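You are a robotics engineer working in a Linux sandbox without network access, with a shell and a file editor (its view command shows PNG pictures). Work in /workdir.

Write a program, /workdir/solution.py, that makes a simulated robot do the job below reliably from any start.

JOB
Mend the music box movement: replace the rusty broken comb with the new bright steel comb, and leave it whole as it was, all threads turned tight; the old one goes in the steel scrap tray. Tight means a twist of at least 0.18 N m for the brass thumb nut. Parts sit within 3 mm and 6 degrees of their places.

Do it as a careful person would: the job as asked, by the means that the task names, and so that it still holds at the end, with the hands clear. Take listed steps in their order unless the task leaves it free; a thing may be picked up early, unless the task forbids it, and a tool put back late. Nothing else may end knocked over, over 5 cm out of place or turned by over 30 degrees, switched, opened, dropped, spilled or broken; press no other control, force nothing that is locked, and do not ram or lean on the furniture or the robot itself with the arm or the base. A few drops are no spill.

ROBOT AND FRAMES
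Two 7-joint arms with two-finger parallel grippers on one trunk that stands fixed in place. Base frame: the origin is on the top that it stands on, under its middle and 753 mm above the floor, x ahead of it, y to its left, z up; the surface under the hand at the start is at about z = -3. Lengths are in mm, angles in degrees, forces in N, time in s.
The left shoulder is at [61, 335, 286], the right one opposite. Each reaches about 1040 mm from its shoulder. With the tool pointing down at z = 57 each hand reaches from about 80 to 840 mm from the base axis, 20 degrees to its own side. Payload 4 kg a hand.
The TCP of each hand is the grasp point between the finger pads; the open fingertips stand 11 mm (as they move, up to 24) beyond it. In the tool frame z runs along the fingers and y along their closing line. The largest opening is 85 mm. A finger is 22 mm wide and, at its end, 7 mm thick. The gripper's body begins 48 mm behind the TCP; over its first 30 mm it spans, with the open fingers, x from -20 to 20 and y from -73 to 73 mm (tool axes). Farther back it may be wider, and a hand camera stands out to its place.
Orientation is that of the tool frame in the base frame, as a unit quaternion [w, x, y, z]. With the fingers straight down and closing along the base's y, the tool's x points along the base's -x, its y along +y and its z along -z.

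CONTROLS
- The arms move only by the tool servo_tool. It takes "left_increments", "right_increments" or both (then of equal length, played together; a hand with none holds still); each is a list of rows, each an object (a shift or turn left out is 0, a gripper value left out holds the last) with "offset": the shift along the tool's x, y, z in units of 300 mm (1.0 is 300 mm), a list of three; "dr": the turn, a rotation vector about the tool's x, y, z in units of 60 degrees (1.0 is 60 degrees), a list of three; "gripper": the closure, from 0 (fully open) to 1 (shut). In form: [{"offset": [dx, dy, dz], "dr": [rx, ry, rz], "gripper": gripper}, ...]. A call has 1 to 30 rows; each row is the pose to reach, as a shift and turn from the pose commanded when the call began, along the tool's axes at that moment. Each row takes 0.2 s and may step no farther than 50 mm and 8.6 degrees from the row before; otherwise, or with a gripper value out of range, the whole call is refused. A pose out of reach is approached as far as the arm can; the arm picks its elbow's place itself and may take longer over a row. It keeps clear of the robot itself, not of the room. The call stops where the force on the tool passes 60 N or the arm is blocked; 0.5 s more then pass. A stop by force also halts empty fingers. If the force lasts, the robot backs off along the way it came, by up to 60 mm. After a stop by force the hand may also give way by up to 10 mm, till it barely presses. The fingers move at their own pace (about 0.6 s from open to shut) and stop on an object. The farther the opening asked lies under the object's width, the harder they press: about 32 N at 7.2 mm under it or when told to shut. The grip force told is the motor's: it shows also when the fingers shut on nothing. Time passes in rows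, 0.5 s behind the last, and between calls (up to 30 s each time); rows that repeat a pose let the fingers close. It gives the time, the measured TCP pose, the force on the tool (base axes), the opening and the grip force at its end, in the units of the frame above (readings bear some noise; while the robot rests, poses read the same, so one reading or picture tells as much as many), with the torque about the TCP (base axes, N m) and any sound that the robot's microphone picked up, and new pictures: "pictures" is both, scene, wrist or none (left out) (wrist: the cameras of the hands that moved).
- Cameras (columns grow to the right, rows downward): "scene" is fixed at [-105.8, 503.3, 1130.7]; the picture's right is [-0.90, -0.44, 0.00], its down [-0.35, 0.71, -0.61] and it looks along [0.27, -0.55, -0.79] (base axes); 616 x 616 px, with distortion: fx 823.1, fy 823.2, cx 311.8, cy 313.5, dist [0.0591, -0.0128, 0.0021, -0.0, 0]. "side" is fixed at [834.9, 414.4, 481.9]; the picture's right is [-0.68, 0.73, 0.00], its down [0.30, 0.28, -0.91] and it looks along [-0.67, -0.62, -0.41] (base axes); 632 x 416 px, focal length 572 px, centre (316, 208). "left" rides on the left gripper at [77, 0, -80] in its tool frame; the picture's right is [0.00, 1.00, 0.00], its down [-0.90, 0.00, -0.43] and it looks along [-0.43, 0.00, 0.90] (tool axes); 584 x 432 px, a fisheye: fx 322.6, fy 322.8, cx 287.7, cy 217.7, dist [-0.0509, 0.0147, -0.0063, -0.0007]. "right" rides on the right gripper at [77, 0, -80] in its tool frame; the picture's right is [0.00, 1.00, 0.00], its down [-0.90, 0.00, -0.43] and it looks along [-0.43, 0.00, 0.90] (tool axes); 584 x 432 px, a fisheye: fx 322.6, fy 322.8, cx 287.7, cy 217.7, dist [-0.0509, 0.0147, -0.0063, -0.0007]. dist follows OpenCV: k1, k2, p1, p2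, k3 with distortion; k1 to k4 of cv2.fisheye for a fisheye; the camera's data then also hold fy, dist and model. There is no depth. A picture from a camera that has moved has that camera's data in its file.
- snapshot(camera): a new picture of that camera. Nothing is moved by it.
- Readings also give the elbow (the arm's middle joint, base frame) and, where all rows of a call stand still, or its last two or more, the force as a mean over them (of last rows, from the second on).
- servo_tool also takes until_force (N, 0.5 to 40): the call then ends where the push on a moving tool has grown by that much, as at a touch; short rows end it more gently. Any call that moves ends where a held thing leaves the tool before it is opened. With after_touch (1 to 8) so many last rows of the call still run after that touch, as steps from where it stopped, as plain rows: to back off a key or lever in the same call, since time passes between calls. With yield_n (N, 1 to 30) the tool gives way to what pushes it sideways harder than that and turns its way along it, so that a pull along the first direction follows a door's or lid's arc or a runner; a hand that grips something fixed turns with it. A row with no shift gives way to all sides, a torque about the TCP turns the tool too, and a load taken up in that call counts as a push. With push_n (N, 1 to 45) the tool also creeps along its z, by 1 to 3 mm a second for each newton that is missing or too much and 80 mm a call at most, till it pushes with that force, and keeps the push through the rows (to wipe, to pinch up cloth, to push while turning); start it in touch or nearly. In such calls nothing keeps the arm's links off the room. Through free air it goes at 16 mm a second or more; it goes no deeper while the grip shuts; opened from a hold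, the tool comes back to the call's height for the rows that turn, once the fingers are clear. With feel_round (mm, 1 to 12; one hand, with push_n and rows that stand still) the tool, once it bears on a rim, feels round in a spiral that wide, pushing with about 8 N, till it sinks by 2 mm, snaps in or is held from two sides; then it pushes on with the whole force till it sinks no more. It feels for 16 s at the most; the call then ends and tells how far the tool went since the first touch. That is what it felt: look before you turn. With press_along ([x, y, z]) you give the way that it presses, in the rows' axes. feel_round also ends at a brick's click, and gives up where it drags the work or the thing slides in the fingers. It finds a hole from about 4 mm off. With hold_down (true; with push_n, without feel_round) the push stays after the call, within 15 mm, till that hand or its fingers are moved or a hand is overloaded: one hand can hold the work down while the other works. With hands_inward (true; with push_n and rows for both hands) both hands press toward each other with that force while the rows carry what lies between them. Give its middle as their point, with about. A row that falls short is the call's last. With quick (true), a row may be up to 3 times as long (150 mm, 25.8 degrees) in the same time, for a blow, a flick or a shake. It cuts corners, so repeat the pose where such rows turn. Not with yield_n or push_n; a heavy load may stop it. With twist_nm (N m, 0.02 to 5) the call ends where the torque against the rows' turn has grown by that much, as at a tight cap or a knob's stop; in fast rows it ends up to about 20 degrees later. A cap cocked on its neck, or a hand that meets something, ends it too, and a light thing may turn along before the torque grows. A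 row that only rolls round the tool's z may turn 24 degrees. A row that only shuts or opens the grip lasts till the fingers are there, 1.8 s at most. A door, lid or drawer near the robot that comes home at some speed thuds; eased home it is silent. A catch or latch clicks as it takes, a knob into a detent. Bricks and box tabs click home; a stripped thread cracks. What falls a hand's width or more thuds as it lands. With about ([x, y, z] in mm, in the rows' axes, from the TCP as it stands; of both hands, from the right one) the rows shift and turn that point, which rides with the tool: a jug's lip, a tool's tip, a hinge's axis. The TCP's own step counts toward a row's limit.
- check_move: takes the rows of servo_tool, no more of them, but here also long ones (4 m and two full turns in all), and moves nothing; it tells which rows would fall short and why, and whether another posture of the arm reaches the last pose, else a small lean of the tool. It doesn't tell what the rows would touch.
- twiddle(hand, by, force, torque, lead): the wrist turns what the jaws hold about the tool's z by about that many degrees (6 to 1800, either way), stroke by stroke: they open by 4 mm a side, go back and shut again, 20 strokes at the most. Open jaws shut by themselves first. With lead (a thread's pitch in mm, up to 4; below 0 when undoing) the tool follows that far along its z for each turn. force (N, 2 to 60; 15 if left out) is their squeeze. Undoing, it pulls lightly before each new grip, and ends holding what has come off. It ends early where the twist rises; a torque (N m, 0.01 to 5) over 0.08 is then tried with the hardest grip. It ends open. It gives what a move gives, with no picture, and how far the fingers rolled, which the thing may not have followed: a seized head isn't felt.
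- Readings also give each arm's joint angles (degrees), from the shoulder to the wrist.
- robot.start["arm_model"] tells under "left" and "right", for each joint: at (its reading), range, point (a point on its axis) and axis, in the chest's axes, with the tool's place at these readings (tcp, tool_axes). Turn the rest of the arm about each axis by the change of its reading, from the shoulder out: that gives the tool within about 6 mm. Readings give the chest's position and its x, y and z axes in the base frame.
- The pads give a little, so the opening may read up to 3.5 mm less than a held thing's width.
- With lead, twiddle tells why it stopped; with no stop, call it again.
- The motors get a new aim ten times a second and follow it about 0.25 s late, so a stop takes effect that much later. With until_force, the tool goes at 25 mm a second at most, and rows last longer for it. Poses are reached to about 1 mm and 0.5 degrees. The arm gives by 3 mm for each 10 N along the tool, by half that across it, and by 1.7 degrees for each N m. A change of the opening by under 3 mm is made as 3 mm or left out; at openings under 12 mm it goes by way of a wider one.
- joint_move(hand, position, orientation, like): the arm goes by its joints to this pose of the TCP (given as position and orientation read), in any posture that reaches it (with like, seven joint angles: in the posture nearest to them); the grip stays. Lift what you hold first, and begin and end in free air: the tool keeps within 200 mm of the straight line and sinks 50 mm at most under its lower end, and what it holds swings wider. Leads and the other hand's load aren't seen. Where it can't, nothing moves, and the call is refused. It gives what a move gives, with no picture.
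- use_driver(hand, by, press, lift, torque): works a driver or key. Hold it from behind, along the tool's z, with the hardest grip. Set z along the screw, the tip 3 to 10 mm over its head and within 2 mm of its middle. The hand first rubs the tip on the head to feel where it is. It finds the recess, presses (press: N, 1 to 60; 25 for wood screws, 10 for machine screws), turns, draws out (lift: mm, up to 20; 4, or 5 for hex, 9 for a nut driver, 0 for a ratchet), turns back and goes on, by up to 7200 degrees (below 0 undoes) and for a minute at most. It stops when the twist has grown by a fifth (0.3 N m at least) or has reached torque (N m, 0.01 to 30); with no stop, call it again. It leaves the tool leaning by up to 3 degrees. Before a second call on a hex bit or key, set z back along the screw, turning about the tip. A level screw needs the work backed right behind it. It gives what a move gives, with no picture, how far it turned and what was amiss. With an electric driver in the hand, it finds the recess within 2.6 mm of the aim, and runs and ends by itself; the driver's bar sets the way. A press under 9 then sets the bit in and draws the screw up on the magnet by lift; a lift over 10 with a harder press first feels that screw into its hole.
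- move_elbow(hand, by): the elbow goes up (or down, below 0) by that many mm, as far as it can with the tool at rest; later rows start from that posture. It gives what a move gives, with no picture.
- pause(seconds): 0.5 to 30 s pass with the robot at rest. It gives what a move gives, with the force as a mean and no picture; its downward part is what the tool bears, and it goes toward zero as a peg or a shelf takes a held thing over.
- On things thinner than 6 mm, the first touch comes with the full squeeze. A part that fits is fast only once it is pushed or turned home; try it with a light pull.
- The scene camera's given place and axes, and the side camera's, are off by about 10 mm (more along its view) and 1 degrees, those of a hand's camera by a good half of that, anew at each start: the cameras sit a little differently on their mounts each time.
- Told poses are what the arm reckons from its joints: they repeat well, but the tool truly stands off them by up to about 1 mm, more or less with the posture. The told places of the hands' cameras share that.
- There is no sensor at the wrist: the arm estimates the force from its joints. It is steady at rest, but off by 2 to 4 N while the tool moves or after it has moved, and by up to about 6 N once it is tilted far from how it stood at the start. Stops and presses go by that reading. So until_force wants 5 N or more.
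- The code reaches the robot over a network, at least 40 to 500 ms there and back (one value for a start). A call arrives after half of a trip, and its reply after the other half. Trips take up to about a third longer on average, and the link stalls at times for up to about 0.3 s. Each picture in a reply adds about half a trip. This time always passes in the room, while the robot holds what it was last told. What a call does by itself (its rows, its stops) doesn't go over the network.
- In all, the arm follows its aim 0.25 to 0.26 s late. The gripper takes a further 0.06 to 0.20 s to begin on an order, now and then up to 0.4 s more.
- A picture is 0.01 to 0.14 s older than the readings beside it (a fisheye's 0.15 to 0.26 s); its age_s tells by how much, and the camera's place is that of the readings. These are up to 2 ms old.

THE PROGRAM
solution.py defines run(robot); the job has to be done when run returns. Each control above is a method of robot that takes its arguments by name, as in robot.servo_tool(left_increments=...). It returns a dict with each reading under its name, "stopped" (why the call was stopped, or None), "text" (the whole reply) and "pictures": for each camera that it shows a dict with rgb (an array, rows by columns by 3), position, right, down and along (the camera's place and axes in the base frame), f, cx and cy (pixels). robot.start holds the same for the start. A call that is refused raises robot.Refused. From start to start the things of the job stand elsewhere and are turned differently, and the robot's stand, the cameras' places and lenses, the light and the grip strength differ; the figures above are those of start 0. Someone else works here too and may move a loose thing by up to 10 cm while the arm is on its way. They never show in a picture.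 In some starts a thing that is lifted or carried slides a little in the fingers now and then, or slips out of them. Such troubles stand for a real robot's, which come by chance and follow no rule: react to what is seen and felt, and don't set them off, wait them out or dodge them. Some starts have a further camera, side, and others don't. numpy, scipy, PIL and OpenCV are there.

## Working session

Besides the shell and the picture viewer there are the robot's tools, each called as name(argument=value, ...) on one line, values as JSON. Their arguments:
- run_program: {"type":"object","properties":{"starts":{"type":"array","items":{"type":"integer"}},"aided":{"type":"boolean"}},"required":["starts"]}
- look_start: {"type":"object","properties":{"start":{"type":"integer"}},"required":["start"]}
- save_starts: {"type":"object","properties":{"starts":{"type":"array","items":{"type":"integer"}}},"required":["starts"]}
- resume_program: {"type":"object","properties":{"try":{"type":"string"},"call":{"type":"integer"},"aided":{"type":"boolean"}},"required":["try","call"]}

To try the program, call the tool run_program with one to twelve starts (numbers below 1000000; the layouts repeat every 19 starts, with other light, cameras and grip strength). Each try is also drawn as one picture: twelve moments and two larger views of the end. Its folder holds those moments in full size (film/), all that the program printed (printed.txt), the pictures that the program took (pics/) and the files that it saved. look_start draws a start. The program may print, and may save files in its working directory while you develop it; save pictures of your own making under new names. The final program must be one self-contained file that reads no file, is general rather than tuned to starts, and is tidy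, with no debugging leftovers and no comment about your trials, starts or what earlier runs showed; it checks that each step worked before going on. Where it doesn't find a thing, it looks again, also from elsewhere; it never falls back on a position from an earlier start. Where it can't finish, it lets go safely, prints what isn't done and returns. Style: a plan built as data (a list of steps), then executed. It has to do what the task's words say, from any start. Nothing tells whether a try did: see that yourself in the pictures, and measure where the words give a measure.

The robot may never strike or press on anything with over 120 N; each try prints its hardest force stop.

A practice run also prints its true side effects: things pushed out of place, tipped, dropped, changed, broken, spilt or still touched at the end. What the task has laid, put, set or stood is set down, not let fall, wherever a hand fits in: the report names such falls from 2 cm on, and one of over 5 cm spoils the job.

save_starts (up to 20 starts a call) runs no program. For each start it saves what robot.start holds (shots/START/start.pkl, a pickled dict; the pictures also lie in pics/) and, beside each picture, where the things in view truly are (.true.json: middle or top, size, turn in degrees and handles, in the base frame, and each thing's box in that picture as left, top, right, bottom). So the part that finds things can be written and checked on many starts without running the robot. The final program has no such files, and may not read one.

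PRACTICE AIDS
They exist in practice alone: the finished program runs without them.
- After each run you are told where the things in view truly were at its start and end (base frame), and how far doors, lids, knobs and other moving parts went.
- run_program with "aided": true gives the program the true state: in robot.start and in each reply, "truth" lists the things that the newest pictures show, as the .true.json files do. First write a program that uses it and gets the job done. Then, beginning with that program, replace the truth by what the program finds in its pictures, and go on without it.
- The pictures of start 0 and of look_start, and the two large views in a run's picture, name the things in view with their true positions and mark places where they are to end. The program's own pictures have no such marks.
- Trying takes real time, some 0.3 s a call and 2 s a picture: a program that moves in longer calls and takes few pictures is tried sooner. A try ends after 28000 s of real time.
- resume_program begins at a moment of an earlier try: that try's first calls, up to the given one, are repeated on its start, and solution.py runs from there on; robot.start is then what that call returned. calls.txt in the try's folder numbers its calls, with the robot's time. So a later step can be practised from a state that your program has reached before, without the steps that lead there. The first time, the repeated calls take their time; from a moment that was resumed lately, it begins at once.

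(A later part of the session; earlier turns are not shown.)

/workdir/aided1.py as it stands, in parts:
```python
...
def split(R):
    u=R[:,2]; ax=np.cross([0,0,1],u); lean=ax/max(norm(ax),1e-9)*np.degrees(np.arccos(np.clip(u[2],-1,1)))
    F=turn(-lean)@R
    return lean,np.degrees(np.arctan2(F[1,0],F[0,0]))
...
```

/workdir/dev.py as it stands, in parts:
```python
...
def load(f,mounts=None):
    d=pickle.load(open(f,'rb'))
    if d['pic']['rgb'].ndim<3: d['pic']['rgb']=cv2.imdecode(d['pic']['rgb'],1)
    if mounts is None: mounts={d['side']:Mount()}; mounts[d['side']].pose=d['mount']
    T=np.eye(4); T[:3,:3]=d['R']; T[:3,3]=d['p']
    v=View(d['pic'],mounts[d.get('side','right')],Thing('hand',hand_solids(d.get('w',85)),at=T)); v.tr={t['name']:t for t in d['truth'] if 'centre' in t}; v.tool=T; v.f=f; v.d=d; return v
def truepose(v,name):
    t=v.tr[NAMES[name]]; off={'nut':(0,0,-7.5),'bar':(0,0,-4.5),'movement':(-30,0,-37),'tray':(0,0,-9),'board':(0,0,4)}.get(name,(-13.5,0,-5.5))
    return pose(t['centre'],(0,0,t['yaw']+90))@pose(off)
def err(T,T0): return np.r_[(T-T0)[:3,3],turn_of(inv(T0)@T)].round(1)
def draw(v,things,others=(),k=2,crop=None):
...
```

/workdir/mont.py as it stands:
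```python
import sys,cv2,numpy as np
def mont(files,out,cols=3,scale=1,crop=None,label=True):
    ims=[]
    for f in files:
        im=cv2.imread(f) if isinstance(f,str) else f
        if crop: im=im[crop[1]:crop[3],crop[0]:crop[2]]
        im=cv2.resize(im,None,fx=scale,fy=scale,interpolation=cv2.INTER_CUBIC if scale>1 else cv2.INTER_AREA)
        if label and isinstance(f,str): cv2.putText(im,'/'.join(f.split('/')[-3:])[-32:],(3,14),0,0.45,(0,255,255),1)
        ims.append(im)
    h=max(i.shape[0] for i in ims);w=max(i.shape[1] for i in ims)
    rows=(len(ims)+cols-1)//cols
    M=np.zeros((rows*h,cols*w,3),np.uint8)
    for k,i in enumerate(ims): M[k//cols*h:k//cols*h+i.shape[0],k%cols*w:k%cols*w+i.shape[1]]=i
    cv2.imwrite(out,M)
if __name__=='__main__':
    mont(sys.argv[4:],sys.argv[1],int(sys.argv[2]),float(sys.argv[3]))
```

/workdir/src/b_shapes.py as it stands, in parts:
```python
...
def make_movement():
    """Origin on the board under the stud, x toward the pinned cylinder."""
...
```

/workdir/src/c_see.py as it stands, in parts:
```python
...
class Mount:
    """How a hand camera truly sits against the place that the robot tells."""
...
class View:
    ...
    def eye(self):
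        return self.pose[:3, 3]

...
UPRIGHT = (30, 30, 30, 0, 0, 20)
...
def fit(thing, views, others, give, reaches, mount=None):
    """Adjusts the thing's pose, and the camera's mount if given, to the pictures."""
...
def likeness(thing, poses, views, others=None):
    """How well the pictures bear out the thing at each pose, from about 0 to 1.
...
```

run_program(starts=[1,3,4,6], aided=true)

```text
start 1: the program ran to its end; ended at 428 s after 251 calls; force stops 0; side effects: none; picture: runs/012_start1/film.png
truly, at the start (base frame, mm): music box movement middle [261.0, -45.0, 42.0], turned -97.0 degrees; bright steel comb middle [191.0, 127.0, 10.0], turned 104.0 degrees; black clamp bar middle [231.0, -42.0, 60.0], turned -97.0 degrees; brass thumb nut middle [231.0, -42.0, 72.0], turned -97.0 degrees; rusty broken comb middle [245.0, -43.0, 50.0], turned -97.0 degrees; steel scrap tray top [219.0, -232.0, 9.0], turned -97.0 degrees; yellow model bakery middle [633.0, -262.0, 66.0], turned 82.0 degrees; music box movement leaflet middle [482.0, -87.0, 129.0], turned -97.0 degrees; blue model chapel middle [618.0, -374.0, 78.0], turned 82.0 degrees; black light hub middle [655.0, -101.0, 31.0], turned 82.0 degrees; steel scrap tray middle [219.0, -232.0, 14.0], turned -97.0 degrees; red project board middle [261.0, -45.0, 1.0], turned -97.0 degrees; brown project board middle [760.0, -116.0, 16.0], turned 82.0 degrees; green model mill middle [692.0, 171.0, 71.0], turned 82.0 degrees
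truly, at the end (base frame, mm): music box movement middle [278.0, -36.0, 42.0], turned 8.0 degrees; bright steel comb middle [191.0, 127.0, 10.0], turned 104.0 degrees; black clamp bar middle [282.0, -65.0, 60.0], turned 8.0 degrees; brass thumb nut middle [282.0, -66.0, 78.0], turned -122.0 degrees; rusty broken comb middle [280.0, -52.0, 50.0], turned 8.0 degrees; steel scrap tray top [220.0, -231.0, 9.0], turned -97.0 degrees; steel scrap tray middle [220.0, -231.0, 14.0], turned -97.0 degrees; blue model chapel middle [618.0, -374.0, 78.0], turned 82.0 degrees; yellow model bakery middle [633.0, -262.0, 66.0], turned 82.0 degrees
Setback: the movement is not where it was
Setback: the movement is not where it was
Setback: the movement is not where it was
Setback: the movement is not where it was
Setback: the fingers missed the nut
Setback: the fingers missed the nut
Setback: the fingers missed the nut
Not done: unscrew the thumb nut; lay the thumb nut aside; lay the clamp bar aside; put the old comb in the scrap tray; fit the new comb; fit the clamp bar; put the thumb nut on; run the thumb nut down; tighten the thumb nut

start 3: the program ran to its end; ended at 155 s after 69 calls; force stops 0; side effects: none; picture: runs/012_start3/film.png
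truly, at the start (base frame, mm): music box movement middle [273.0, -13.0, 39.0], turned -95.0 degrees; bright steel comb middle [194.0, 235.0, 8.0], turned -15.0 degrees; black clamp bar middle [243.0, -10.0, 57.0], turned -95.0 degrees; brass thumb nut middle [243.0, -10.0, 69.0], turned -95.0 degrees; rusty broken comb middle [256.0, -11.0, 48.0], turned -95.0 degrees; steel scrap tray top [235.0, -200.0, 6.0], turned -95.0 degrees; music box movement leaflet middle [492.0, 24.0, 127.0], turned -94.0 degrees; yellow model bakery middle [655.0, -210.0, 64.0], turned 85.0 degrees; blue model chapel middle [645.0, -323.0, 76.0], turned 85.0 degrees; red model lodge middle [685.0, 113.0, 66.0], turned 85.0 degrees; green model mill middle [695.0, 225.0, 69.0], turned 85.0 degrees; red project board middle [273.0, -13.0, -2.0], turned -95.0 degrees; black light hub middle [670.0, -49.0, 28.0], turned 85.0 degrees; steel scrap tray middle [235.0, -200.0, 11.0], turned -95.0 degrees; white plug middle [749.0, -261.0, 9.0], turned 85.0 degrees
truly, at the end (base frame, mm): music box movement middle [273.0, -13.0, 39.0], turned -95.0 degrees; bright steel comb middle [194.0, 235.0, 8.0], turned -15.0 degrees; black clamp bar middle [243.0, -10.0, 57.0], turned -95.0 degrees; brass thumb nut middle [243.0, -10.0, 69.0], turned -95.0 degrees; rusty broken comb middle [256.0, -11.0, 48.0], turned -95.0 degrees; steel scrap tray top [235.0, -200.0, 6.0], turned -95.0 degrees; steel scrap tray middle [235.0, -200.0, 11.0], turned -95.0 degrees; blue model chapel middle [645.0, -323.0, 76.0], turned 85.0 degrees
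Setback: the pictures of the movement do not agree
Setback: the pictures of the movement do not agree
Setback: the pictures of the movement do not agree
Setback: the pictures of the movement do not agree
Setback: the pictures of the movement do not agree
Setback: the pictures of the movement do not agree
Setback: the pictures of the movement do not agree
Not done: find the movement and the tray; find the new comb; loosen the thumb nut; unscrew the thumb nut; lay the thumb nut aside; lay the clamp bar aside; put the old comb in the scrap tray; fit the new comb; fit the clamp bar; put the thumb nut on; run the thumb nut down; tighten the thumb nut

start 4: the program ran to its end; ended at 760 s after 451 calls; force stops 0; side effects: none; picture: runs/012_start4/film.png
truly, at the start (base frame, mm): music box movement middle [267.0, -51.0, 40.0], turned -100.0 degrees; bright steel comb middle [218.0, 176.0, 8.0], turned -34.0 degrees; black clamp bar middle [237.0, -46.0, 58.0], turned -100.0 degrees; brass thumb nut middle [237.0, -46.0, 70.0], turned -100.0 degrees; rusty broken comb middle [251.0, -48.0, 48.0], turned -100.0 degrees; steel scrap tray top [215.0, -235.0, 7.0], turned -100.0 degrees; music box movement leaflet middle [464.0, -167.0, 127.0], turned -99.0 degrees; yellow model bakery middle [632.0, -279.0, 64.0], turned 80.0 degrees; blue model chapel middle [613.0, -390.0, 76.0], turned 80.0 degrees; red model lodge middle [687.0, 41.0, 67.0], turned 80.0 degrees; green model mill middle [707.0, 152.0, 69.0], turned 80.0 degrees; black light hub middle [660.0, -119.0, 29.0], turned 80.0 degrees; red project board middle [267.0, -51.0, -1.0], turned -100.0 degrees; steel scrap tray middle [215.0, -235.0, 12.0], turned -100.0 degrees;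 white plug middle [752.0, -165.0, 10.0], turned 80.0 degrees; brown project board middle [764.0, -137.0, 14.0], turned 80.0 degrees
truly, at the end (base frame, mm): music box movement middle [276.0, -47.0, 40.0], turned -98.0 degrees; bright steel comb middle [260.0, -45.0, 48.0], turned -98.0 degrees; black clamp bar middle [247.0, -43.0, 58.0], turned -98.0 degrees; brass thumb nut middle [247.0, -43.0, 70.0], turned 11.0 degrees; rusty broken comb middle [215.0, -235.0, 12.0], turned 170.0 degrees; steel scrap tray top [215.0, -234.0, 7.0], turned -100.0 degrees; music box movement leaflet middle [464.0, -167.0, 127.0], turned -99.0 degrees; blue model chapel middle [613.0, -390.0, 76.0], turned 80.0 degrees; steel scrap tray middle [215.0, -234.0, 12.0], turned -100.0 degrees; yellow model bakery middle [632.0, -279.0, 64.0], turned 80.0 degrees
The comb is replaced and the nut is tight.

start 6: the program ran to its end; ended at 670 s after 459 calls; force stops 0; side effects: none; picture: runs/012_start6/film.png
truly, at the start (base frame, mm): music box movement middle [240.0, 6.0, 40.0], turned -85.0 degrees; bright steel comb middle [164.0, 227.0, 8.0], turned 146.0 degrees; black clamp bar middle [211.0, 4.0, 58.0], turned -85.0 degrees; brass thumb nut middle [210.0, 4.0, 70.0], turned -85.0 degrees; rusty broken comb middle [224.0, 5.0, 48.0], turned -85.0 degrees; steel scrap tray top [236.0, -185.0, 7.0], turned -85.0 degrees; music box movement leaflet middle [458.0, 25.0, 127.0], turned -85.0 degrees; yellow model bakery middle [652.0, -122.0, 64.0], turned 95.0 degrees; green model mill middle [615.0, 314.0, 69.0], turned 95.0 degrees; blue model chapel middle [661.0, -234.0, 76.0], turned 95.0 degrees; steel scrap tray middle [236.0,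 -185.0, 12.0], turned -85.0 degrees; red project board middle [240.0, 6.0, -1.0], turned -85.0 degrees; black light hub middle [638.0, 40.0, 29.0], turned 95.0 degrees
truly, at the end (base frame, mm): music box movement middle [254.0, 4.0, 40.0], turned -81.0 degrees; bright steel comb middle [238.0, 2.0, 48.0], turned -81.0 degrees; black clamp bar middle [225.0, 0.0, 58.0], turned -81.0 degrees; brass thumb nut middle [224.0, 0.0, 70.0], turned 32.0 degrees; rusty broken comb middle [235.0, -185.0, 12.0], turned 5.0 degrees; steel scrap tray top [236.0, -185.0, 7.0], turned -85.0 degrees; steel scrap tray middle [236.0, -185.0, 12.0], turned -85.0 degrees
Setback: the right arm did not get through
Setback: the right arm did not get through
The comb is replaced and the nut is tight.
```

```bash
cd /workdir && grep -v '   \. ' runs/012_start3/log.txt | head -8 | cut -c1-160; echo; grep -v '   \. ' runs/012_start1/log.txt | head -40 | cut -c1-150
```

```text
   0.0 carry_out ==== clear_the_view () #0
   8.4 carry_out ==== survey () #4
   9.4 find_large board at[281.3 -18.6 -11.9] y-5 t0 ERR[ 8.3 -5.6 -9.9] y-0 (t0) L0.87 (4s)
   9.4 find_large movement at[280.8 -18.4  30.3] y-5 t0 ERR[ 7.8 -5.4 -8.7] y0 (t0) L0.83 (1s)
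  23.9 SETBACK in calibrate the pictures of the movement do not agree
  30.4 find_large board at[280.9 -18.4 -12.1] y-5 t0 ERR[  7.9  -5.4 -10.1] y-0 (t0) L0.88 (4s)
  30.4 find_large movement at[280.4 -18.6  30.8] y-5 t0 ERR[ 7.4 -5.6 -8.2] y-0 (t0) L0.78 (1s)
  44.9 SETBACK in calibrate the pictures of the movement do not agree

   0.0 carry_out ==== clear_the_view () #0
  10.1 carry_out ==== survey () #4
  11.4 find_large board at[258.7 -46.7   7.8] y-7 t0 ERR[-2.3 -1.7  6.8] y0 (t0) L0.90 (4s)
  11.4 find_large movement at[258.8 -46.7  48.5] y-6 t0 ERR[-2.2 -1.7  6.5] y1 (t0) L0.83 (1s)
  27.1 calibrate movement at[260.6 -45.2  40.9] y-7 t0 ERR[-0.4 -0.2 -1.1] y0 (t0) L0.83 mount [ 1.8 -1.4  8.3] [-0.2 -0.   0. ] (0s)
  35.1 find_large board at[260.4 -45.5   0.6] y-7 t0 ERR[-0.6 -0.5 -0.4] y-0 (t0) L0.90 (5s)
  35.1 find_large tray at[ 217.3 -231.2   13.6] y-7 t0 ERR[-1.7  0.8 -0.4] y0 (t0) L0.94 (1s)
  35.1 recognise new comb v1-4 0.73 new comb at[192.6 127.4  10.1] y-166 t0 ERR[1.6 0.4 0.1] y-0 (t0) (1s)
  35.1 carry_out ==== find ('new comb',) #16
  49.8 recognise new comb v5-6 0.70 new comb at[191.3 127.    9.8] y-166 t1 ERR[ 0.3 -0.  -0.2] y-0 (t0) (0s)
  49.8 carry_out ==== loosen_nut () #22
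  54.6 track movement at[260.8 -45.5  41.6] y-7 t0 ERR[-0.2 -0.5 -0.4] y0 (t0) L0.83 (0s)
  73.0 track movement at[261.1 -45.8  41.6] y-7 t0 ERR[ 0.1 -0.8 -0.4] y-0 (t0) L0.88 (0s)
  73.0 turn_nut [-15.    1.5] twist -0.043 [-0.13, -0.12, -0.13, -0.08, -0.09, -0.08] nut -82.0 mv -97.0 (0s)
  88.7 track movement at[261.9 -45.6  41.6] y-7 t0 ERR[ 0.9 -0.6 -0.4] y-1 (t0) L0.89 (0s)
  88.7 turn_nut [-15.    1.5] twist -0.027 [-0.18, -0.17, -0.17, -0.14, -0.16, -0.14] nut -66.0 mv -96.0 (0s)
 104.5 track movement at[261.8 -45.5  41.6] y-7 t0 ERR[ 0.8 -0.5 -0.4] y0 (t0) L0.89 (0s)
 104.5 turn_nut [-15.    1.5] twist -0.013 [-0.21, -0.21, -0.21, -0.21, -0.19, -0.19] nut -52.0 mv -97.0 (0s)
 119.9 track movement at[261.9 -45.2  41.6] y-7 t0 ERR[ 0.9 -0.2 -0.4] y0 (t0) L0.89 (0s)
 119.9 turn_nut [-15.    1.5] twist -0.020 [-0.17, -0.19, -0.21, -0.18, -0.17, -0.16] nut -36.0 mv -97.0 (0s)
 119.9 carry_out ==== unscrew_nut () #74
 124.4 track movement at[261.8 -45.2  41.6] y-7 t0 ERR[ 0.8 -0.2 -0.4] y0 (t0) L0.83 (0s)
 136.9 track movement at[263.4 -45.8  41.6] y-7 t0 ERR[ 0.4 -0.8 -0.4] y-1 (t0) L0.92 (0s)
 136.9 turn_nut [-175] twist 0.000  nut 144.0 mv -96.0 (0s)
 147.1 track movement at[265.6 -46.   41.6] y-6 t0 ERR[-0.4 -0.  -0.4] y-1 (t0) L0.91 (0s)
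 147.1 turn_nut [-175] twist 0.000  nut -36.0 mv -95.0 (0s)
 157.5 track movement at[267.5 -46.8  41.6] y-5 t0 ERR[ 0.5  0.2 -0.4] y-0 (t0) L0.89 (0s)
 157.5 turn_nut [-175] twist 0.000  nut 145.0 mv -95.0 (0s)
 167.3 track movement at[269.9 -47.5  41.6] y-5 t0 ERR[ 0.9 -0.5 -0.4] y-1 (t0) L0.91 (0s)
 167.3 turn_nut [-175] twist 0.000  nut -36.0 mv -94.0 (0s)
 177.5 track movement at[272.1 -48.3  41.6] y-4 t0 ERR[ 0.1 -0.3 -0.4] y-1 (t0) L0.89 (0s)
 177.5 turn_nut [-175] twist 0.000  nut 144.0 mv -93.0 (0s)
 187.9 track movement at[274.5 -48.8  41.6] y-3 t0 ERR[ 0.5  0.2 -0.4] y-0 (t0) L0.90 (0s)
 187.9 turn_nut [-175] twist 0.000  nut -37.0 mv -93.0 (0s)
 197.6 track movement at[277.  -49.6  41.6] y-3 t0 ERR[-0.  -0.6 -0.4] y-1 (t0) L0.89 (0s)
 197.6 turn_nut [-175] twist 0.000  nut 143.0 mv -92.0 (0s)
 207.3 track movement at[279.2 -50.5  41.6] y-2 t0 ERR[ 0.2 -0.5 -0.4] y-1 (t0) L0.90 (0s)
 207.3 turn_nut [-175] twist 0.000  nut -37.0 mv -91.0 (0s)
 216.9 track movement at[281.1 -51.5  41.6] y-1 t0 ERR[ 0.1 -0.5 -0.4] y-1 (t0) L0.91 (0s)
 216.9 turn_nut [-175] twist 0.000  nut 142.0 mv -90.0 (0s)
```

```bash
cd /workdir && awk '$1>=198 && $1<=262' runs/012_start1/log.txt | cut -c1-170 | head -48; echo; for s in 4 6; do grep -v '   \. \|track\|\[-175\|\[175\|find_large' runs/012_start$s/log.txt | sed -n '3,200p' | cut -c1-150 | head -$([ $s = 4 ] && echo 70 || echo 0); done
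```

```text
 201.0    . r #121 [244.1 -47.   97. ] y170 t0 F [-0.8  0.6 -0.3] w 38.4 J [ 88  28  41 125 -30  38 -36] 
 202.1    . r #122 [247.2 -48.1  96.9] y170 t0 F [ 0.9  0.5 -1.4] w 38.4 J [ 87  28  41 125 -30  38 -35] 
 203.3    . r #123 [247.2 -48.3  96.8] y170 t0 F [ 1.1  0.5 -1.2] w 24.8 J [ 87  28  41 125 -30  38 -35] 
 206.1    . r #124 [248.1 -49.7  97.3] y-15 t0 F [-1.9 -3.1 -0.4] w 24.8 J [  8  54 -80 122  62  65  45] 
 207.3    . r #125 [247.6 -48.4  97.7] y-15 t0 F [-0.2 -1.7 -0.4] w 38.4 J [  8  54 -80 122  62  64  45] 
 207.3    . look 20
 207.3 track movement at[279.2 -50.5  41.6] y-2 t0 ERR[ 0.2 -0.5 -0.4] y-1 (t0) L0.90 (0s)
 207.3 turn_nut [-175] twist 0.000  nut -37.0 mv -91.0 (0s)
 210.7    . r #127 [246.9 -47.8  97.5] y169 t0 F [1.  0.4 0.5] w 38.4 J [ 87  28  42 125 -30  38 -35] 
 211.7    . r #128 [249.4 -49.5  97.2] y169 t0 F [-0.2 -1.2 -1. ] w 38.4 J [ 87  28  42 125 -30  38 -34] 
 213.0    . r #129 [249.3 -49.7  97.3] y169 t0 F [-0.1 -1.3 -0.4] w 24.8 J [ 87  28  42 125 -30  38 -35] 
 215.7    . r #130 [250.3 -51.2  98.2] y-16 t0 F [-1.2 -4.3 -1.8] w 24.8 J [  8  54 -80 122  62  65  45] 
 216.9    . r #131 [249.7 -49.9  98. ] y-16 t0 F [ 1.5 -0.3 -3.8] w 38.4 J [  8  54 -80 122  62  64  44] 
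 216.9    . look 21
 216.9 track movement at[281.1 -51.5  41.6] y-1 t0 ERR[ 0.1 -0.5 -0.4] y-1 (t0) L0.91 (0s)
 216.9 turn_nut [-175] twist 0.000  nut 142.0 mv -90.0 (0s)
 220.3    . r #133 [248.5 -49.6  98. ] y169 t0 F [ 2.3 -0.5 -0.7] w 38.4 J [ 87  28  42 125 -30  38 -36] 
 221.3    . r #134 [250.9 -51.2  97.6] y169 t0 F [2.  0.1 1.5] w 38.4 J [ 87  28  42 125 -29  38 -36] 
 222.8    . r #135 [250.9 -51.1  97.7] y169 t0 F [ 2.1 -0.1  1.5] w 24.8 J [ 87  28  42 125 -29  38 -36] 
 225.5    . r #136 [251.9 -52.3  98.4] y-16 t0 F [-2.8 -4.7 -0.3] w 24.8 J [  7  54 -80 122  62  65  45] 
 227.2    . r #137 [252.2 -52.2  98.4] y-16 t0 F [-0.4 -1.5 -0.8] w 38.4 J [  7  54 -80 122  62  64  45] 
 227.2    . look 22
 227.2 track movement at[282.6 -52.1  41.6] y-0 t0 ERR[ 0.6 -0.1 -0.4] y-0 (t0) L0.91 (0s)
 227.2 turn_nut [-175] twist 0.000  nut -38.0 mv -90.0 (0s)
 230.5    . r #139 [251.4 -51.1  98.7] y168 t0 F [ 0.5 -0.5 -1.2] w 38.4 J [ 87  28  42 124 -30  38 -36] 
 231.5    . r #140 [252.9 -51.7  98.5] y168 t0 F [ 0.3 -1.2  0.5] w 38.4 J [ 86  28  42 124 -29  38 -36] 
 232.7    . r #141 [252.8 -52.   98.6] y168 t0 F [ 0.3 -2.3  0.2] w 24.8 J [ 86  28  42 124 -29  38 -36] 
 235.6    . r #142 [253.7 -53.9  99.4] y-16 t0 F [-2.9 -3.7 -1.9] w 24.8 J [  7  54 -80 122  62  65  45] 
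 236.8    . r #143 [253.  -52.   99.2] y-17 t0 F [ 1.8 -1.3  0.4] w 38.4 J [  7  54 -80 122  62  64  44] 
 236.8    . look 23
 236.8 track movement at[284.8 -53.   41.6] y1 t0 ERR[ 0.8 -0.  -0.4] y-0 (t0) L0.90 (0s)
 236.8 turn_nut [-175] twist 0.000  nut 141.0 mv -89.0 (0s)
 240.2    . r #145 [252.6 -52.5  98.7] y168 t0 F [ 0.1 -0.5 -0.1] w 38.4 J [ 86  27  42 125 -30  38 -35] 
 241.2    . r #146 [254.7 -54.   98.7] y168 t0 F [ 0.  -1.1 -0.1] w 38.4 J [ 86  27  42 125 -30  38 -34] 
 242.4    . r #147 [254.6 -53.9  98.8] y168 t0 F [-0.2 -1.   0.5] w 24.8 J [ 86  27  42 125 -30  38 -35] 
 245.2    . r #148 [254.9 -54.  100.8] y-16 t0 F [-2.8 -1.1 -2.2] w 24.8 J [  6  54 -80 122  62  65  45] 
 246.9    . r #149 [255.1 -54.  101.1] y-16 t0 F [-0.7 -0.8 -1.5] w 38.4 J [  6  54 -80 122  62  64  45] 
 246.9    . look 24
 246.9 track movement at[285.1 -53.6  41.6] y1 t0 ERR[ 0.1 -0.6 -0.4] y-1 (t0) L0.89 (0s)
 246.9 turn_nut [-175] twist 0.000  nut -38.0 mv -88.0 (0s)
 250.3    . r #151 [253.9 -53.4  99.5] y168 t0 F [ 1.8  1.  -0.9] w 38.4 J [ 86  27  42 125 -29  38 -36] 
 251.3    . r #152 [255.3 -54.2  99.6] y168 t0 F [ 1.2 -0.4 -0.1] w 38.4 J [ 86  27  42 125 -29  38 -36] 
 252.6    . r #153 [255.3 -54.2  99.6] y168 t0 F [ 1.1 -0.3 -0.1] w 24.8 J [ 86  27  42 125 -29  38 -36] 
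 255.3    . r #154 [254.9 -54.  100.2] y-17 t0 F [-2.3 -2.6  0.3] w 24.8 J [  6  54 -80 122  62  65  44] 
 256.8    . r #155 [255.4 -53.9  99.7] y-17 t0 F [ 0.7 -0.1 -1.4] w 38.4 J [  6  54 -80 122  62  64  44] 
 256.8    . look 25
 256.8 track movement at[285.4 -53.4  41.6] y1 t0 ERR[ 0.4 -0.4 -0.4] y-1 (t0) L0.89 (0s)
 256.8 turn_nut [-175] twist 0.000  nut 140.0 mv -88.0 (0s)

  26.5 calibrate movement at[266.7 -50.4  38. ] y-9 t0 ERR[-0.3  0.6 -2. ] y1 (t0) L0.84 mount [ 1.  -0.9  9.6] [ 0.3  0.2 -0.2] (0s)
  34.8 recognise new comb v1-4 0.69 new comb at[220.6 176.7   8.1] y55 t0 ERR[2.6 0.7 0.1] y-1 (t0) (1s)
  34.8 carry_out ==== find ('new comb',) #16
  50.1 recognise new comb v5-6 0.78 new comb at[218.5 176.5   8.9] y55 t0 ERR[0.5 0.5 0.9] y-1 (t0) (0s)
  50.1 carry_out ==== loosen_nut () #22
  74.4 turn_nut [-15.    1.5] twist -0.030 [0.04, 0.04, 0.04, 0.07, 0.07, 0.07] nut -85.0 mv -100.0 (0s)
  90.6 turn_nut [-15.    1.5] twist -0.017 [-0.05, -0.05, -0.05, -0.03, -0.03, -0.04] nut -70.0 mv -100.0 (0s)
 107.0 turn_nut [-15.    1.5] twist -0.023 [-0.05, -0.04, -0.04, -0.02, -0.02, -0.02] nut -55.0 mv -100.0 (0s)
 123.1 turn_nut [-15.    1.5] twist -0.033 [0.08, 0.09, 0.09, 0.12, 0.12, 0.12] nut -40.0 mv -100.0 (0s)
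 123.1 carry_out ==== unscrew_nut () #74
 266.9 carry_out ==== lay_aside ('nut',) #161
 266.9 choose nut hold [-0.2  0.7 29.2] p-0.2 w26 goal [  4.7 155.8   0. ] t0 (0s)
 275.3 release nut at[285.5 108.9  10.6] y-100 t0 ERR[ 0.5 -0.1  0.6] y123 (t0) h0.2
 284.8 recognise nut v28-29 0.85 nut at[284.9 109.5  10.5] y-90 t0 ERR[-0.1  0.5  0.5] y133 (t0) (0s)
 284.8 carry_out ==== lay_aside ('bar',) #171
 284.8 choose bar hold [ 0.  -0.  22.4] p0.0 w50 goal [ 49.6 233.1   0. ] t0 (0s)
 315.7 release bar at[340.2 179.5   7.5] y79 t0 ERR[ 0.2 -0.5  0.5] y-1 (t0) h0.1
 325.5 recognise bar v33-34 0.85 bar at[340.7 179.6   7.1] y-90 t180 ERR[ 0.7 -0.4  0.1] y-170 (t0) (0s)
 325.5 carry_out ==== scrap ('old comb',) #194
 351.6 calibrate movement at[292.5 -50.   39.9] y-6 t0 ERR[ 0.5  0.  -0.1] y-0 (t0) L0.86 mount [-0.2  2.2  7.1] [-0.3  0.1  0.9] (0s)
 356.9 choose old comb hold [ 0.  -0.  22.1] p0.0 w52 goal [ -24.8 -178.8    4. ] t0 (0s)
 386.6 release old comb at[ 214.9 -235.1   12.7] y-100 t0 ERR[-0.1 -0.1  0.7] y-0 (t0) h4.3
 396.3 recognise old comb v43-44 0.67 old comb at[ 215.5 -234.7   12.1] y-100 t0 ERR[0.5 0.3 0.1] y-0 (t0) (0s)
 396.3 carry_out ==== put_on ('new comb',) #230
 417.6 recognise new comb v45-46 0.75 new comb at[218.9 176.3   7.9] y55 t0 ERR[-0.1  0.3 -0.1] y-1 (t0) (0s)
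 417.6 choose new comb hold [ 0.  -0.  22.1] p0.0 w52 goal [-0.  0. 40.] t0 (0s)
 438.7 check_hold [-0.4  0.  22.8] p0.0 new comb at[276.1 -48.4  93.6] y-7 t0 ERR[ 0.1 -0.4  0.6] y-1 (t1)
 438.7 check_hold v48 [-0.2 -0.4 22.2] p0.4 new comb at[276.4 -48.2  94.1] y-7 t1 ERR[ 0.4 -0.2  1.1] y-1 (t1) L0.71 (0s)
 445.5 release new comb at[276.  -47.6  48.7] y-7 t0 ERR[-0.   0.4  0.7] y-1 (t1) h40.4
 447.0 carry_out ==== put_on ('bar',) #255
 455.8 recognise bar v49-50 0.85 bar at[340.9 179.9   7.5] y-95 t180 ERR[ 0.9 -0.1  0.5] y-175 (t0) (0s)
 455.8 choose bar hold [ 0.   0.  13.4] p-180.0 w50 goal [ 0.  0. 60.] t180 (0s)
 474.4 check_hold [ 0.1  0.  13.7] p-180.0 bar at[262.  -46.5  91.2] y53 t180 ERR[-0.  -0.5  1.2] y59 (t0)
 474.4 check_hold v52 [-2.1 -0.2 16.4] p-179.7 bar at[259.8 -46.   88.5] y-4 t180 ERR[-2.2 -0.  -1.5] y2 (t0) L0.82 (0s)
 485.9 release bar at[263.3 -46.9  55.7] y-131 t180 ERR[-1.7  0.1 -2.3] y-125 (t0) h57.3
 495.5 recognise bar v53-54 0.65 bar at[265.3 -48.1  58.1] y-6 t0 ERR[ 0.3 -1.1  0.1] y-0 (t0) (0s)
 501.3 recognise bar v53-56 0.69 bar at[265.2 -47.2  57.8] y-6 t0 ERR[ 0.2 -0.2 -0.2] y-0 (t0) (0s)
 501.3 carry_out ==== put_on ('nut',) #288
 514.0 recognise nut v57-58 0.85 nut at[285.  109.5  10.2] y-90 t0 ERR[0.  0.5 0.2] y133 (t0) (0s)
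 514.0 choose nut hold [-0.   0.  25.1] p-0.0 w26 goal [-0.  0. 66.] t0 (0s)
 529.5 check_hold [-0.   0.  25.7] p0.0 nut at[264.7 -47.   94.7] y-97 t0 ERR[-0.3 -0.  -0.3] y132 (t0)
 529.5 check_hold v60 [ 0.2  0.2 25.9] p0.1 nut at[265.  -46.8  94.5] y-97 t0 ERR[-0.   0.2 -0.5] y132 (t0) L0.70 (0s)
 535.8 release nut at[265.1 -47.   75.6] y-96 t0 ERR[ 0.1  0.  -0.4] y133 (t0) h65.2
 537.1 carry_out ==== run_nut_down () #309
 666.2 carry_out ==== tighten_nut () #385
 690.7 turn_nut [12.   1.5] twist 0.037 [0.2, 0.21, 0.18, 0.16, 0.16, 0.16] nut 44.0 mv -97.0 (0s)
 706.8 turn_nut [12.   1.5] twist 0.077 [0.15, 0.04, 0.01, -0.01, -0.01, -0.01] nut 33.0 mv -97.0 (0s)
 722.9 turn_nut [12.   1.6] twist 0.200 [0.4, 0.28, 0.17, 0.08, 0.08, 0.09] nut 21.0 mv -97.0 (0s)
 738.0 turn_nut [6.  1.6] twist 0.147 [0.35, 0.2, 0.2, 0.11, 0.1, 0.1] nut 15.0 mv -98.0 (0s)
 753.6 turn_nut [6.  1.8] twist 0.293 [0.43, 0.19, 0.18, -0.03, -0.03, -0.02] nut 11.0 mv -98.0 (0s)
 753.6 carry_out ==== withdraw () #449
```

```bash
cd /workdir && awk '$1>=257 && $1<=300' runs/012_start1/log.txt | cut -c1-170 | head -30; echo; grep -B3 -A1 SETBACK runs/012_start6/log.txt | cut -c1-260; grep 'turn_nut.*[0-9]\. ' runs/012_start6/log.txt | tail -5 | cut -c1-130
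cat > t8.py <<'E'
from dev import *
import sys
d=sys.argv[1]; ms={'right':Mount()}
vs=[load(f'{d}/v{i:03d}.pkl',ms) for i in (1,2,3,4)]
m=make_movement(); m.pose=vs[1].d['poses']['movement']; T0=truepose(vs[0],'movement')
ims=[draw(v,[m],k=1) for v in vs]
for r in (24,16,10,6,3,2):
    pass
fit(m,vs,[],UPRIGHT,(24,16,10,6,3,2),ms['right']); print(err(m.pose,T0),err(ms['right'].pose,np.eye(4)),[likeness(m,m.pose,[v],[]) for v in vs])
mont(ims+[draw(v,[m],k=1) for v in vs],'v/a.png',4,0.7)
E
python t8.py runs/012_start3
```

```text
 258.7    . r #157 [255.3 -54.   99.7] y-17 t0 F [ 0.7 -0.2 -1.4] w 24.8 J [  6  54 -80 122  62  64  44] 
 260.4    . r #158 [255.1 -54.5 109.5] y-17 t0 F [ 0.3 -1.9 -2.3] w 24.8 J [  6  53 -81 121  60  65  45] 
 260.4    . look 26
 263.1    . r #160 [254.8 -54.4  99.7] y-17 t0 F [-0.4 -0.6 -1.1] w 24.8 J [  6  54 -80 122  62  64  44] until_force 
 263.1 release nut at[254.9 -54.4  78.1] y1 t0 ERR[-0.1 -0.4  0.1] y131 (t0) h66.0
 264.4    . r #161 [254.8 -54.4  99.7] y-17 t0 F [-0.2 -0.2 -1.3] w 37.9 J [  6  54 -80 122  62  64  44] 
 264.4 SETBACK in draw_off the nut does not come off the stud
 265.7    . r #162 [255.1 -54.5 129.7] y-17 t0 F [-0.3  0.2 -2. ] w 37.9 J [  4  51 -84 120  57  67  48] 
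 268.9    . r #163 [255.  -54.2 130.4] y-105 t0 F [ 0.4 -0.4 -0.9] w 37.9 J [ 10  35 -64 120  41  52 -23] 
 268.9    . look 27
 268.9 track movement at[284.8 -54.1  41.6] y1 t0 ERR[-0.2 -1.1 -0.4] y-1 (t0) L0.79 (0s)
 272.5    . r #165 [254.5 -55.5  99.3] y-105 t0 F [ 0.9 -0.2 -1.5] w 37.9 J [ 13  38 -59 122  46  47 -26] until_force 
 274.4    . r #166 [254.  -54.9  99.9] y168 t0 F [-1.2  0.9 -1.1] w 37.9 J [ 60  23   7 124  -5  34 -62] 
 275.4    . r #167 [254.3 -55.1  99.7] y168 t0 F [ 0.4  0.8 -0.4] w 37.9 J [ 60  23   7 124  -4  33 -62] 
 276.6    . r #168 [254.3 -54.5  99.9] y168 t0 F [ 1.2  1.8 -0.7] w 25.6 J [ 60  23   7 124  -4  33 -62] 
 279.6    . r #169 [254.8 -56.4 100.9] y-17 t0 F [-3.  -5.3  2.5] w 26.8 J [  7  49 -75 122  58  60  48] 
 281.3    . r #170 [254.8 -56.4 100.9] y-17 t0 F [-0.3 -0.7 -0.3] w 37.9 J [  7  49 -75 122  58  59  48] 
 281.3    . look 28
 281.3 SETBACK in track the movement is not where it was
 283.1    . r #172 [254.8 -56.5 100.9] y-17 t0 F [-0.1 -0.8 -0.3] w 43.9 J [  7  49 -75 122  58  59  48] 
 284.3    . r #173 [254.2 -55.1 129.5] y-17 t0 F [ 0.1 -1.5 -1. ] w 43.9 J [  5  46 -79 120  54  63  52] 
 286.2    . r #174 [260.3  -9.6 299.8] y-0 t12 F [-1.1  0.8 -1.6] w 43.9 J [  4  48 -95  89  36  93  82] 
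 286.2    . look 29
 286.2 find_large movement at[289.7 -50.9  41.6] y17 t0 ERR[-0.3 -0.9 -0.4] y-0 (t0) L0.80 (1s)
 286.2 find_large tray at[ 216.9 -231.6   13.6] y-7 t0 ERR[-3.1 -0.6 -0.4] y0 (t0) L0.92 (1s)
 290.1    . r #176 [260.3  -9.6 299.6] y0 t12 F [-0.9  0.1 -1.9] w 43.9 J [  4  48 -95  89  36  93  82] 
 294.1    . r #177 [260.6 -60.5 130.5] y-106 t0 F [-1.   0.4 -1.7] w 37.9 J [ 14  29 -53 120  33  47 -14] 
 294.1    . look 30
 294.1 track movement at[290.5 -50.3  41.6] y17 t0 ERR[ 0.5 -0.3 -0.4] y-0 (t0) L0.78 (0s)
 297.6    . r #179 [261.3 -60.   99.6] y-106 t0 F [ 0.5 -1.  -0.9] w 37.9 J [ 18  33 -49 122  38  42 -18] until_force 

  53.3 carry_out ==== loosen_nut () #28
  54.9    . r #29 [171.8 237.3 126.7] y-81 t0 F [-1.7 -0.9  0.4] w 85.2 J [ 66  48 -25  71  20  65   6] 
  56.9    . r #30 [ 86.7  14.2 123.2] y-124 t0 F [-0.2 -0.2 -1.1] w 37.5 J [ 73  22 -17 120  10  39 -40] 
  56.9 SETBACK in reach_round_nut the right arm did not get through
  58.0    . r #31 [ 86.7  14.4 123.1] y-124 t0 F [-0.2 -0.1 -1.1] w 43.5 J [ 72  22 -17 120  10  39 -40] 
--
 389.8    . r #257 [172.2 237.2  25.4] y-131 t0 F [-3.2 -0.3  1.2] w 64.5 J [ 72  54 -13  77  13  50 -39] until_force 
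 391.7    . r #258 [171.9 237.2  25.5] y-131 t0 F [ 0.3 -0.8  1.7] w 52.5 J [ 72  54 -13  76  13  51 -39] 
 396.7    . r #259 [186.7  98.8  89.8] y-55 t0 F [-0.5 -0.2 -0.1] w 52.5 J [ 50  40 -37 103  32  48  23] 
 396.7 SETBACK in carry the right arm did not get through
 398.0    . r #260 [187.   97.9 128.3] y-55 t0 F [-0.3  0.2 -1.4] w 52.5 J [ 48  37 -39 101  28  53  26] 
 613.6 turn_nut [12.   1.5] twist 0.170 [0.14, 0.2, 0.31, 0.04, 0.06, 0.04] nut 51.0 mv -81.0 (0s)
 626.5 turn_nut [6.  1.5] twist 0.200 [0.24, 0.19, -0.04, -0.08, -0.07, -0.06] nut 45.0 mv -81.0 (0s)
 639.8 turn_nut [6.  1.5] twist 0.190 [0.33, 0.29, 0.13, 0.06, 0.07, 0.05] nut 40.0 mv -81.0 (0s)
 652.1 turn_nut [6.  1.5] twist 0.213 [0.25, 0.37, 0.16, 0.03, 0.04, 0.07] nut 34.0 mv -81.0 (0s)
 664.8 turn_nut [6.  1.6] twist 0.263 [0.33, 0.15, 0.09, -0.08, -0.08, -0.06] nut 32.0 mv -81.0 (0s)
[12.6 -1.7 27.9  0.   0.  -1.2] [  7.7   2.8 -34.9  -1.3  -0.7   1.1] [np.float64(0.8585691184810424), np.float64(0.8937798436525686), np.float64(0.3463212328661474), np.float64(0.512729882087402)]
```

View /workdir/v/a.png

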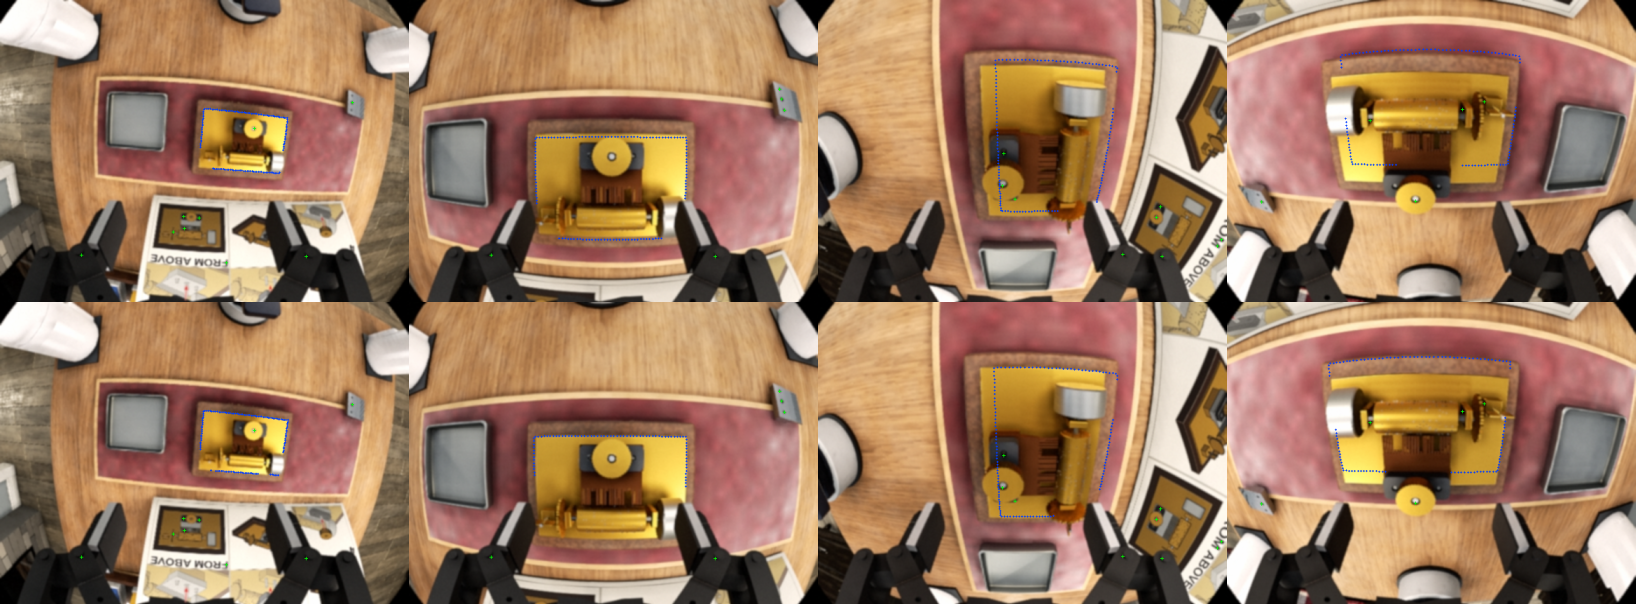

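```bash
cd /workdir && cat > tr.py <<'E'
import pickle,sys,numpy as np
d=sys.argv[1]
for i in range(int(sys.argv[2]),int(sys.argv[3])+1):
    D=pickle.load(open(f'{d}/v{i:03d}.pkl','rb')); T={t['name']:t for t in D['truth']}
    print(i,D['p'].round(1),D['w'],' '.join('%s%s/%g/%s'%(n.split()[0],[int(v) for v in T[n]['centre']],T[n]['yaw'],T[n].get('tilt')) for n in ('music box movement','brass thumb nut','black clamp bar')))
E
python tr.py runs/012_start1 22 38; echo; python tr.py runs/012_start4 22 28;echo; python tr.py runs/012_start6 24 30; grep -B1 -A4 "^tw" runs/004_start0/printed.txt | grep -E "^tw|brass|music box movement \[" | cut -c1-120 | head -12
```

```text
22 [252.2 -52.2  98.4] 38.4 music[282, -52, 42]/-90/0 brass[252, -52, 77]/-38/0 black[252, -52, 60]/-90/0
23 [253.  -52.   99.2] 38.4 music[284, -53, 42]/-89/0 brass[254, -54, 78]/141/0 black[254, -54, 60]/-89/0
24 [255.1 -54.  101.1] 38.4 music[285, -53, 42]/-88/0 brass[255, -54, 78]/-38/0 black[255, -54, 60]/-88/0
25 [255.4 -53.9  99.7] 38.4 music[285, -53, 42]/-88/0 brass[255, -54, 78]/140/0 black[255, -54, 60]/-88/0
26 [255.1 -54.5 109.5] 24.8 music[285, -53, 42]/-88/0 brass[255, -54, 88]/140/0 black[255, -54, 60]/-88/0
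27 [255.  -54.2 130.4] 37.9 music[285, -53, 42]/-88/0 brass[255, -54, 78]/140/0 black[255, -54, 60]/-88/0
28 [254.8 -56.4 100.9] 37.9 music[290, -50, 42]/-73/0 brass[262, -59, 78]/157/0 black[262, -59, 60]/-73/0
29 [260.3  -9.6 299.8] 43.9 music[290, -50, 42]/-73/0 brass[262, -59, 78]/157/0 black[262, -59, 60]/-73/0
30 [260.6 -60.5 130.5] 37.9 music[290, -50, 42]/-73/0 brass[262, -59, 78]/157/0 black[262, -59, 60]/-73/0
31 [260.8 -59.6  99.3] 37.9 music[291, -47, 42]/-63/0 brass[264, -61, 78]/167/0 black[264, -61, 60]/-63/0
32 [264.8 -61.1  99.7] 37.6 music[299, -40, 42]/-26/0 brass[286, -67, 78]/-161/0 black[286, -67, 60]/-26/0
33 [249.8  50.6 280. ] 43.6 music[299, -40, 42]/-26/0 brass[286, -67, 78]/-161/0 black[286, -67, 60]/-26/0
34 [285.5 -69.7 130.8] 37.6 music[299, -40, 42]/-26/0 brass[286, -67, 78]/-161/0 black[286, -67, 60]/-26/0
35 [286.1 -67.3  99.4] 38.4 music[286, -35, 42]/-7/0 brass[283, -65, 78]/-137/0 black[283, -65, 60]/-7/0
36 [269.9 -90.4 290.3] 44.4 music[286, -35, 42]/-7/0 brass[283, -65, 78]/-137/0 black[283, -65, 60]/-7/0
37 [282.4 -66.3 130.8] 38.4 music[286, -35, 42]/-7/0 brass[283, -65, 78]/-137/0 black[283, -65, 60]/-7/0
38 [281.9 -65.9 101.3] 37.6 music[278, -36, 42]/8/0 brass[282, -66, 78]/-122/0 black[282, -65, 60]/8/0

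22 [257.8 -45.8  96.7] 38.4 music[288, -50, 40]/-96/0 brass[259, -47, 75]/-39/0 black[259, -47, 58]/-96/0
23 [258.9 -45.6  97.5] 38.4 music[290, -50, 40]/-96/0 brass[260, -47, 76]/141/0 black[261, -47, 58]/-96/0
24 [261.1 -46.   97.9] 38.4 music[291, -50, 40]/-96/0 brass[262, -47, 76]/-39/0 black[262, -47, 58]/-96/0
25 [262.4 -46.1  98.1] 38.4 music[292, -49, 40]/-96/0 brass[263, -46, 76]/140/0 black[262, -46, 58]/-96/0
26 [261.7 -46.2 107.9] 24.8 music[292, -49, 40]/-96/0 brass[262, -47, 85]/140/0 black[262, -46, 58]/-96/0
27 [261.8 -46.3 114.1] 24.8 music[292, -49, 40]/-96/0 brass[262, -47, 92]/140/0 black[262, -46, 58]/-96/0
28 [285.2 108.7  66.9] 85.2 music[292, -49, 40]/-96/0 brass[285, 109, 10]/47/0 black[262, -46, 58]/-96/0

24 [226.8   0.4  96.6] 38.4 music[257, 5, 40]/-81/0 brass[227, 1, 75]/-31/0 black[227, 1, 58]/-81/0
25 [2.281e+02 2.000e-01 9.730e+01] 38.4 music[258, 5, 40]/-81/0 brass[229, 0, 76]/149/0 black[229, 0, 58]/-81/0
26 [230.2  -0.4  98.3] 38.4 music[259, 5, 40]/-80/0 brass[230, 0, 76]/-30/0 black[230, 0, 58]/-80/0
27 [230.5  -0.5  98.4] 38.4 music[260, 5, 40]/-80/0 brass[230, 0, 76]/148/0 black[230, 0, 58]/-80/0
28 [2.302e+02 1.000e-01 1.078e+02] 24.9 music[260, 5, 40]/-80/0 brass[230, 1, 86]/148/0 black[230, 0, 58]/-80/0
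29 [230.3  -0.4 114.2] 24.9 music[260, 5, 40]/-80/0 brass[230, 0, 92]/148/0 black[230, 0, 58]/-80/0
30 [218.9 144.8  89.8] 85.2 music[260, 5, 40]/-80/0 brass[218, 147, 10]/83/0 black[230, 0, 58]/-80/0
tw t 321.1 [231.5, -30.1, 96.3] [  -1.     1.  -160.7] F [0.8, -1.1, -1.0] T [-0.16, 0.1, 0.07] w 40.0 0.0 J [76.7, 30.0
   T  music box movement [260.0, -14.0, 42.0] -61.0 0 [5.0, 79.0]
tw t 364.2 [231.1, -32.4, 95.9] [  -1.3    0.1 -173.3] F [-0.7, -0.6, -0.9] T [-0.06, -0.14, -0.04] w 38.0 0.1 J [72.0, 
   T  music box movement [195.0, -41.0, 42.0] 105.0 0 [5.0, 79.0]
tw t 396.1 [239.5, -40.5, 101.6] [  1.    0.6 -43.6] F [0.0, -1.0, -1.1] T [0.14, -0.21, 0.02] w 25.2 31.5 J [99.4, 38.6
   T  music box movement [258.0, -55.0, 42.0] -131.0 0 [5.0, 79.0]
```

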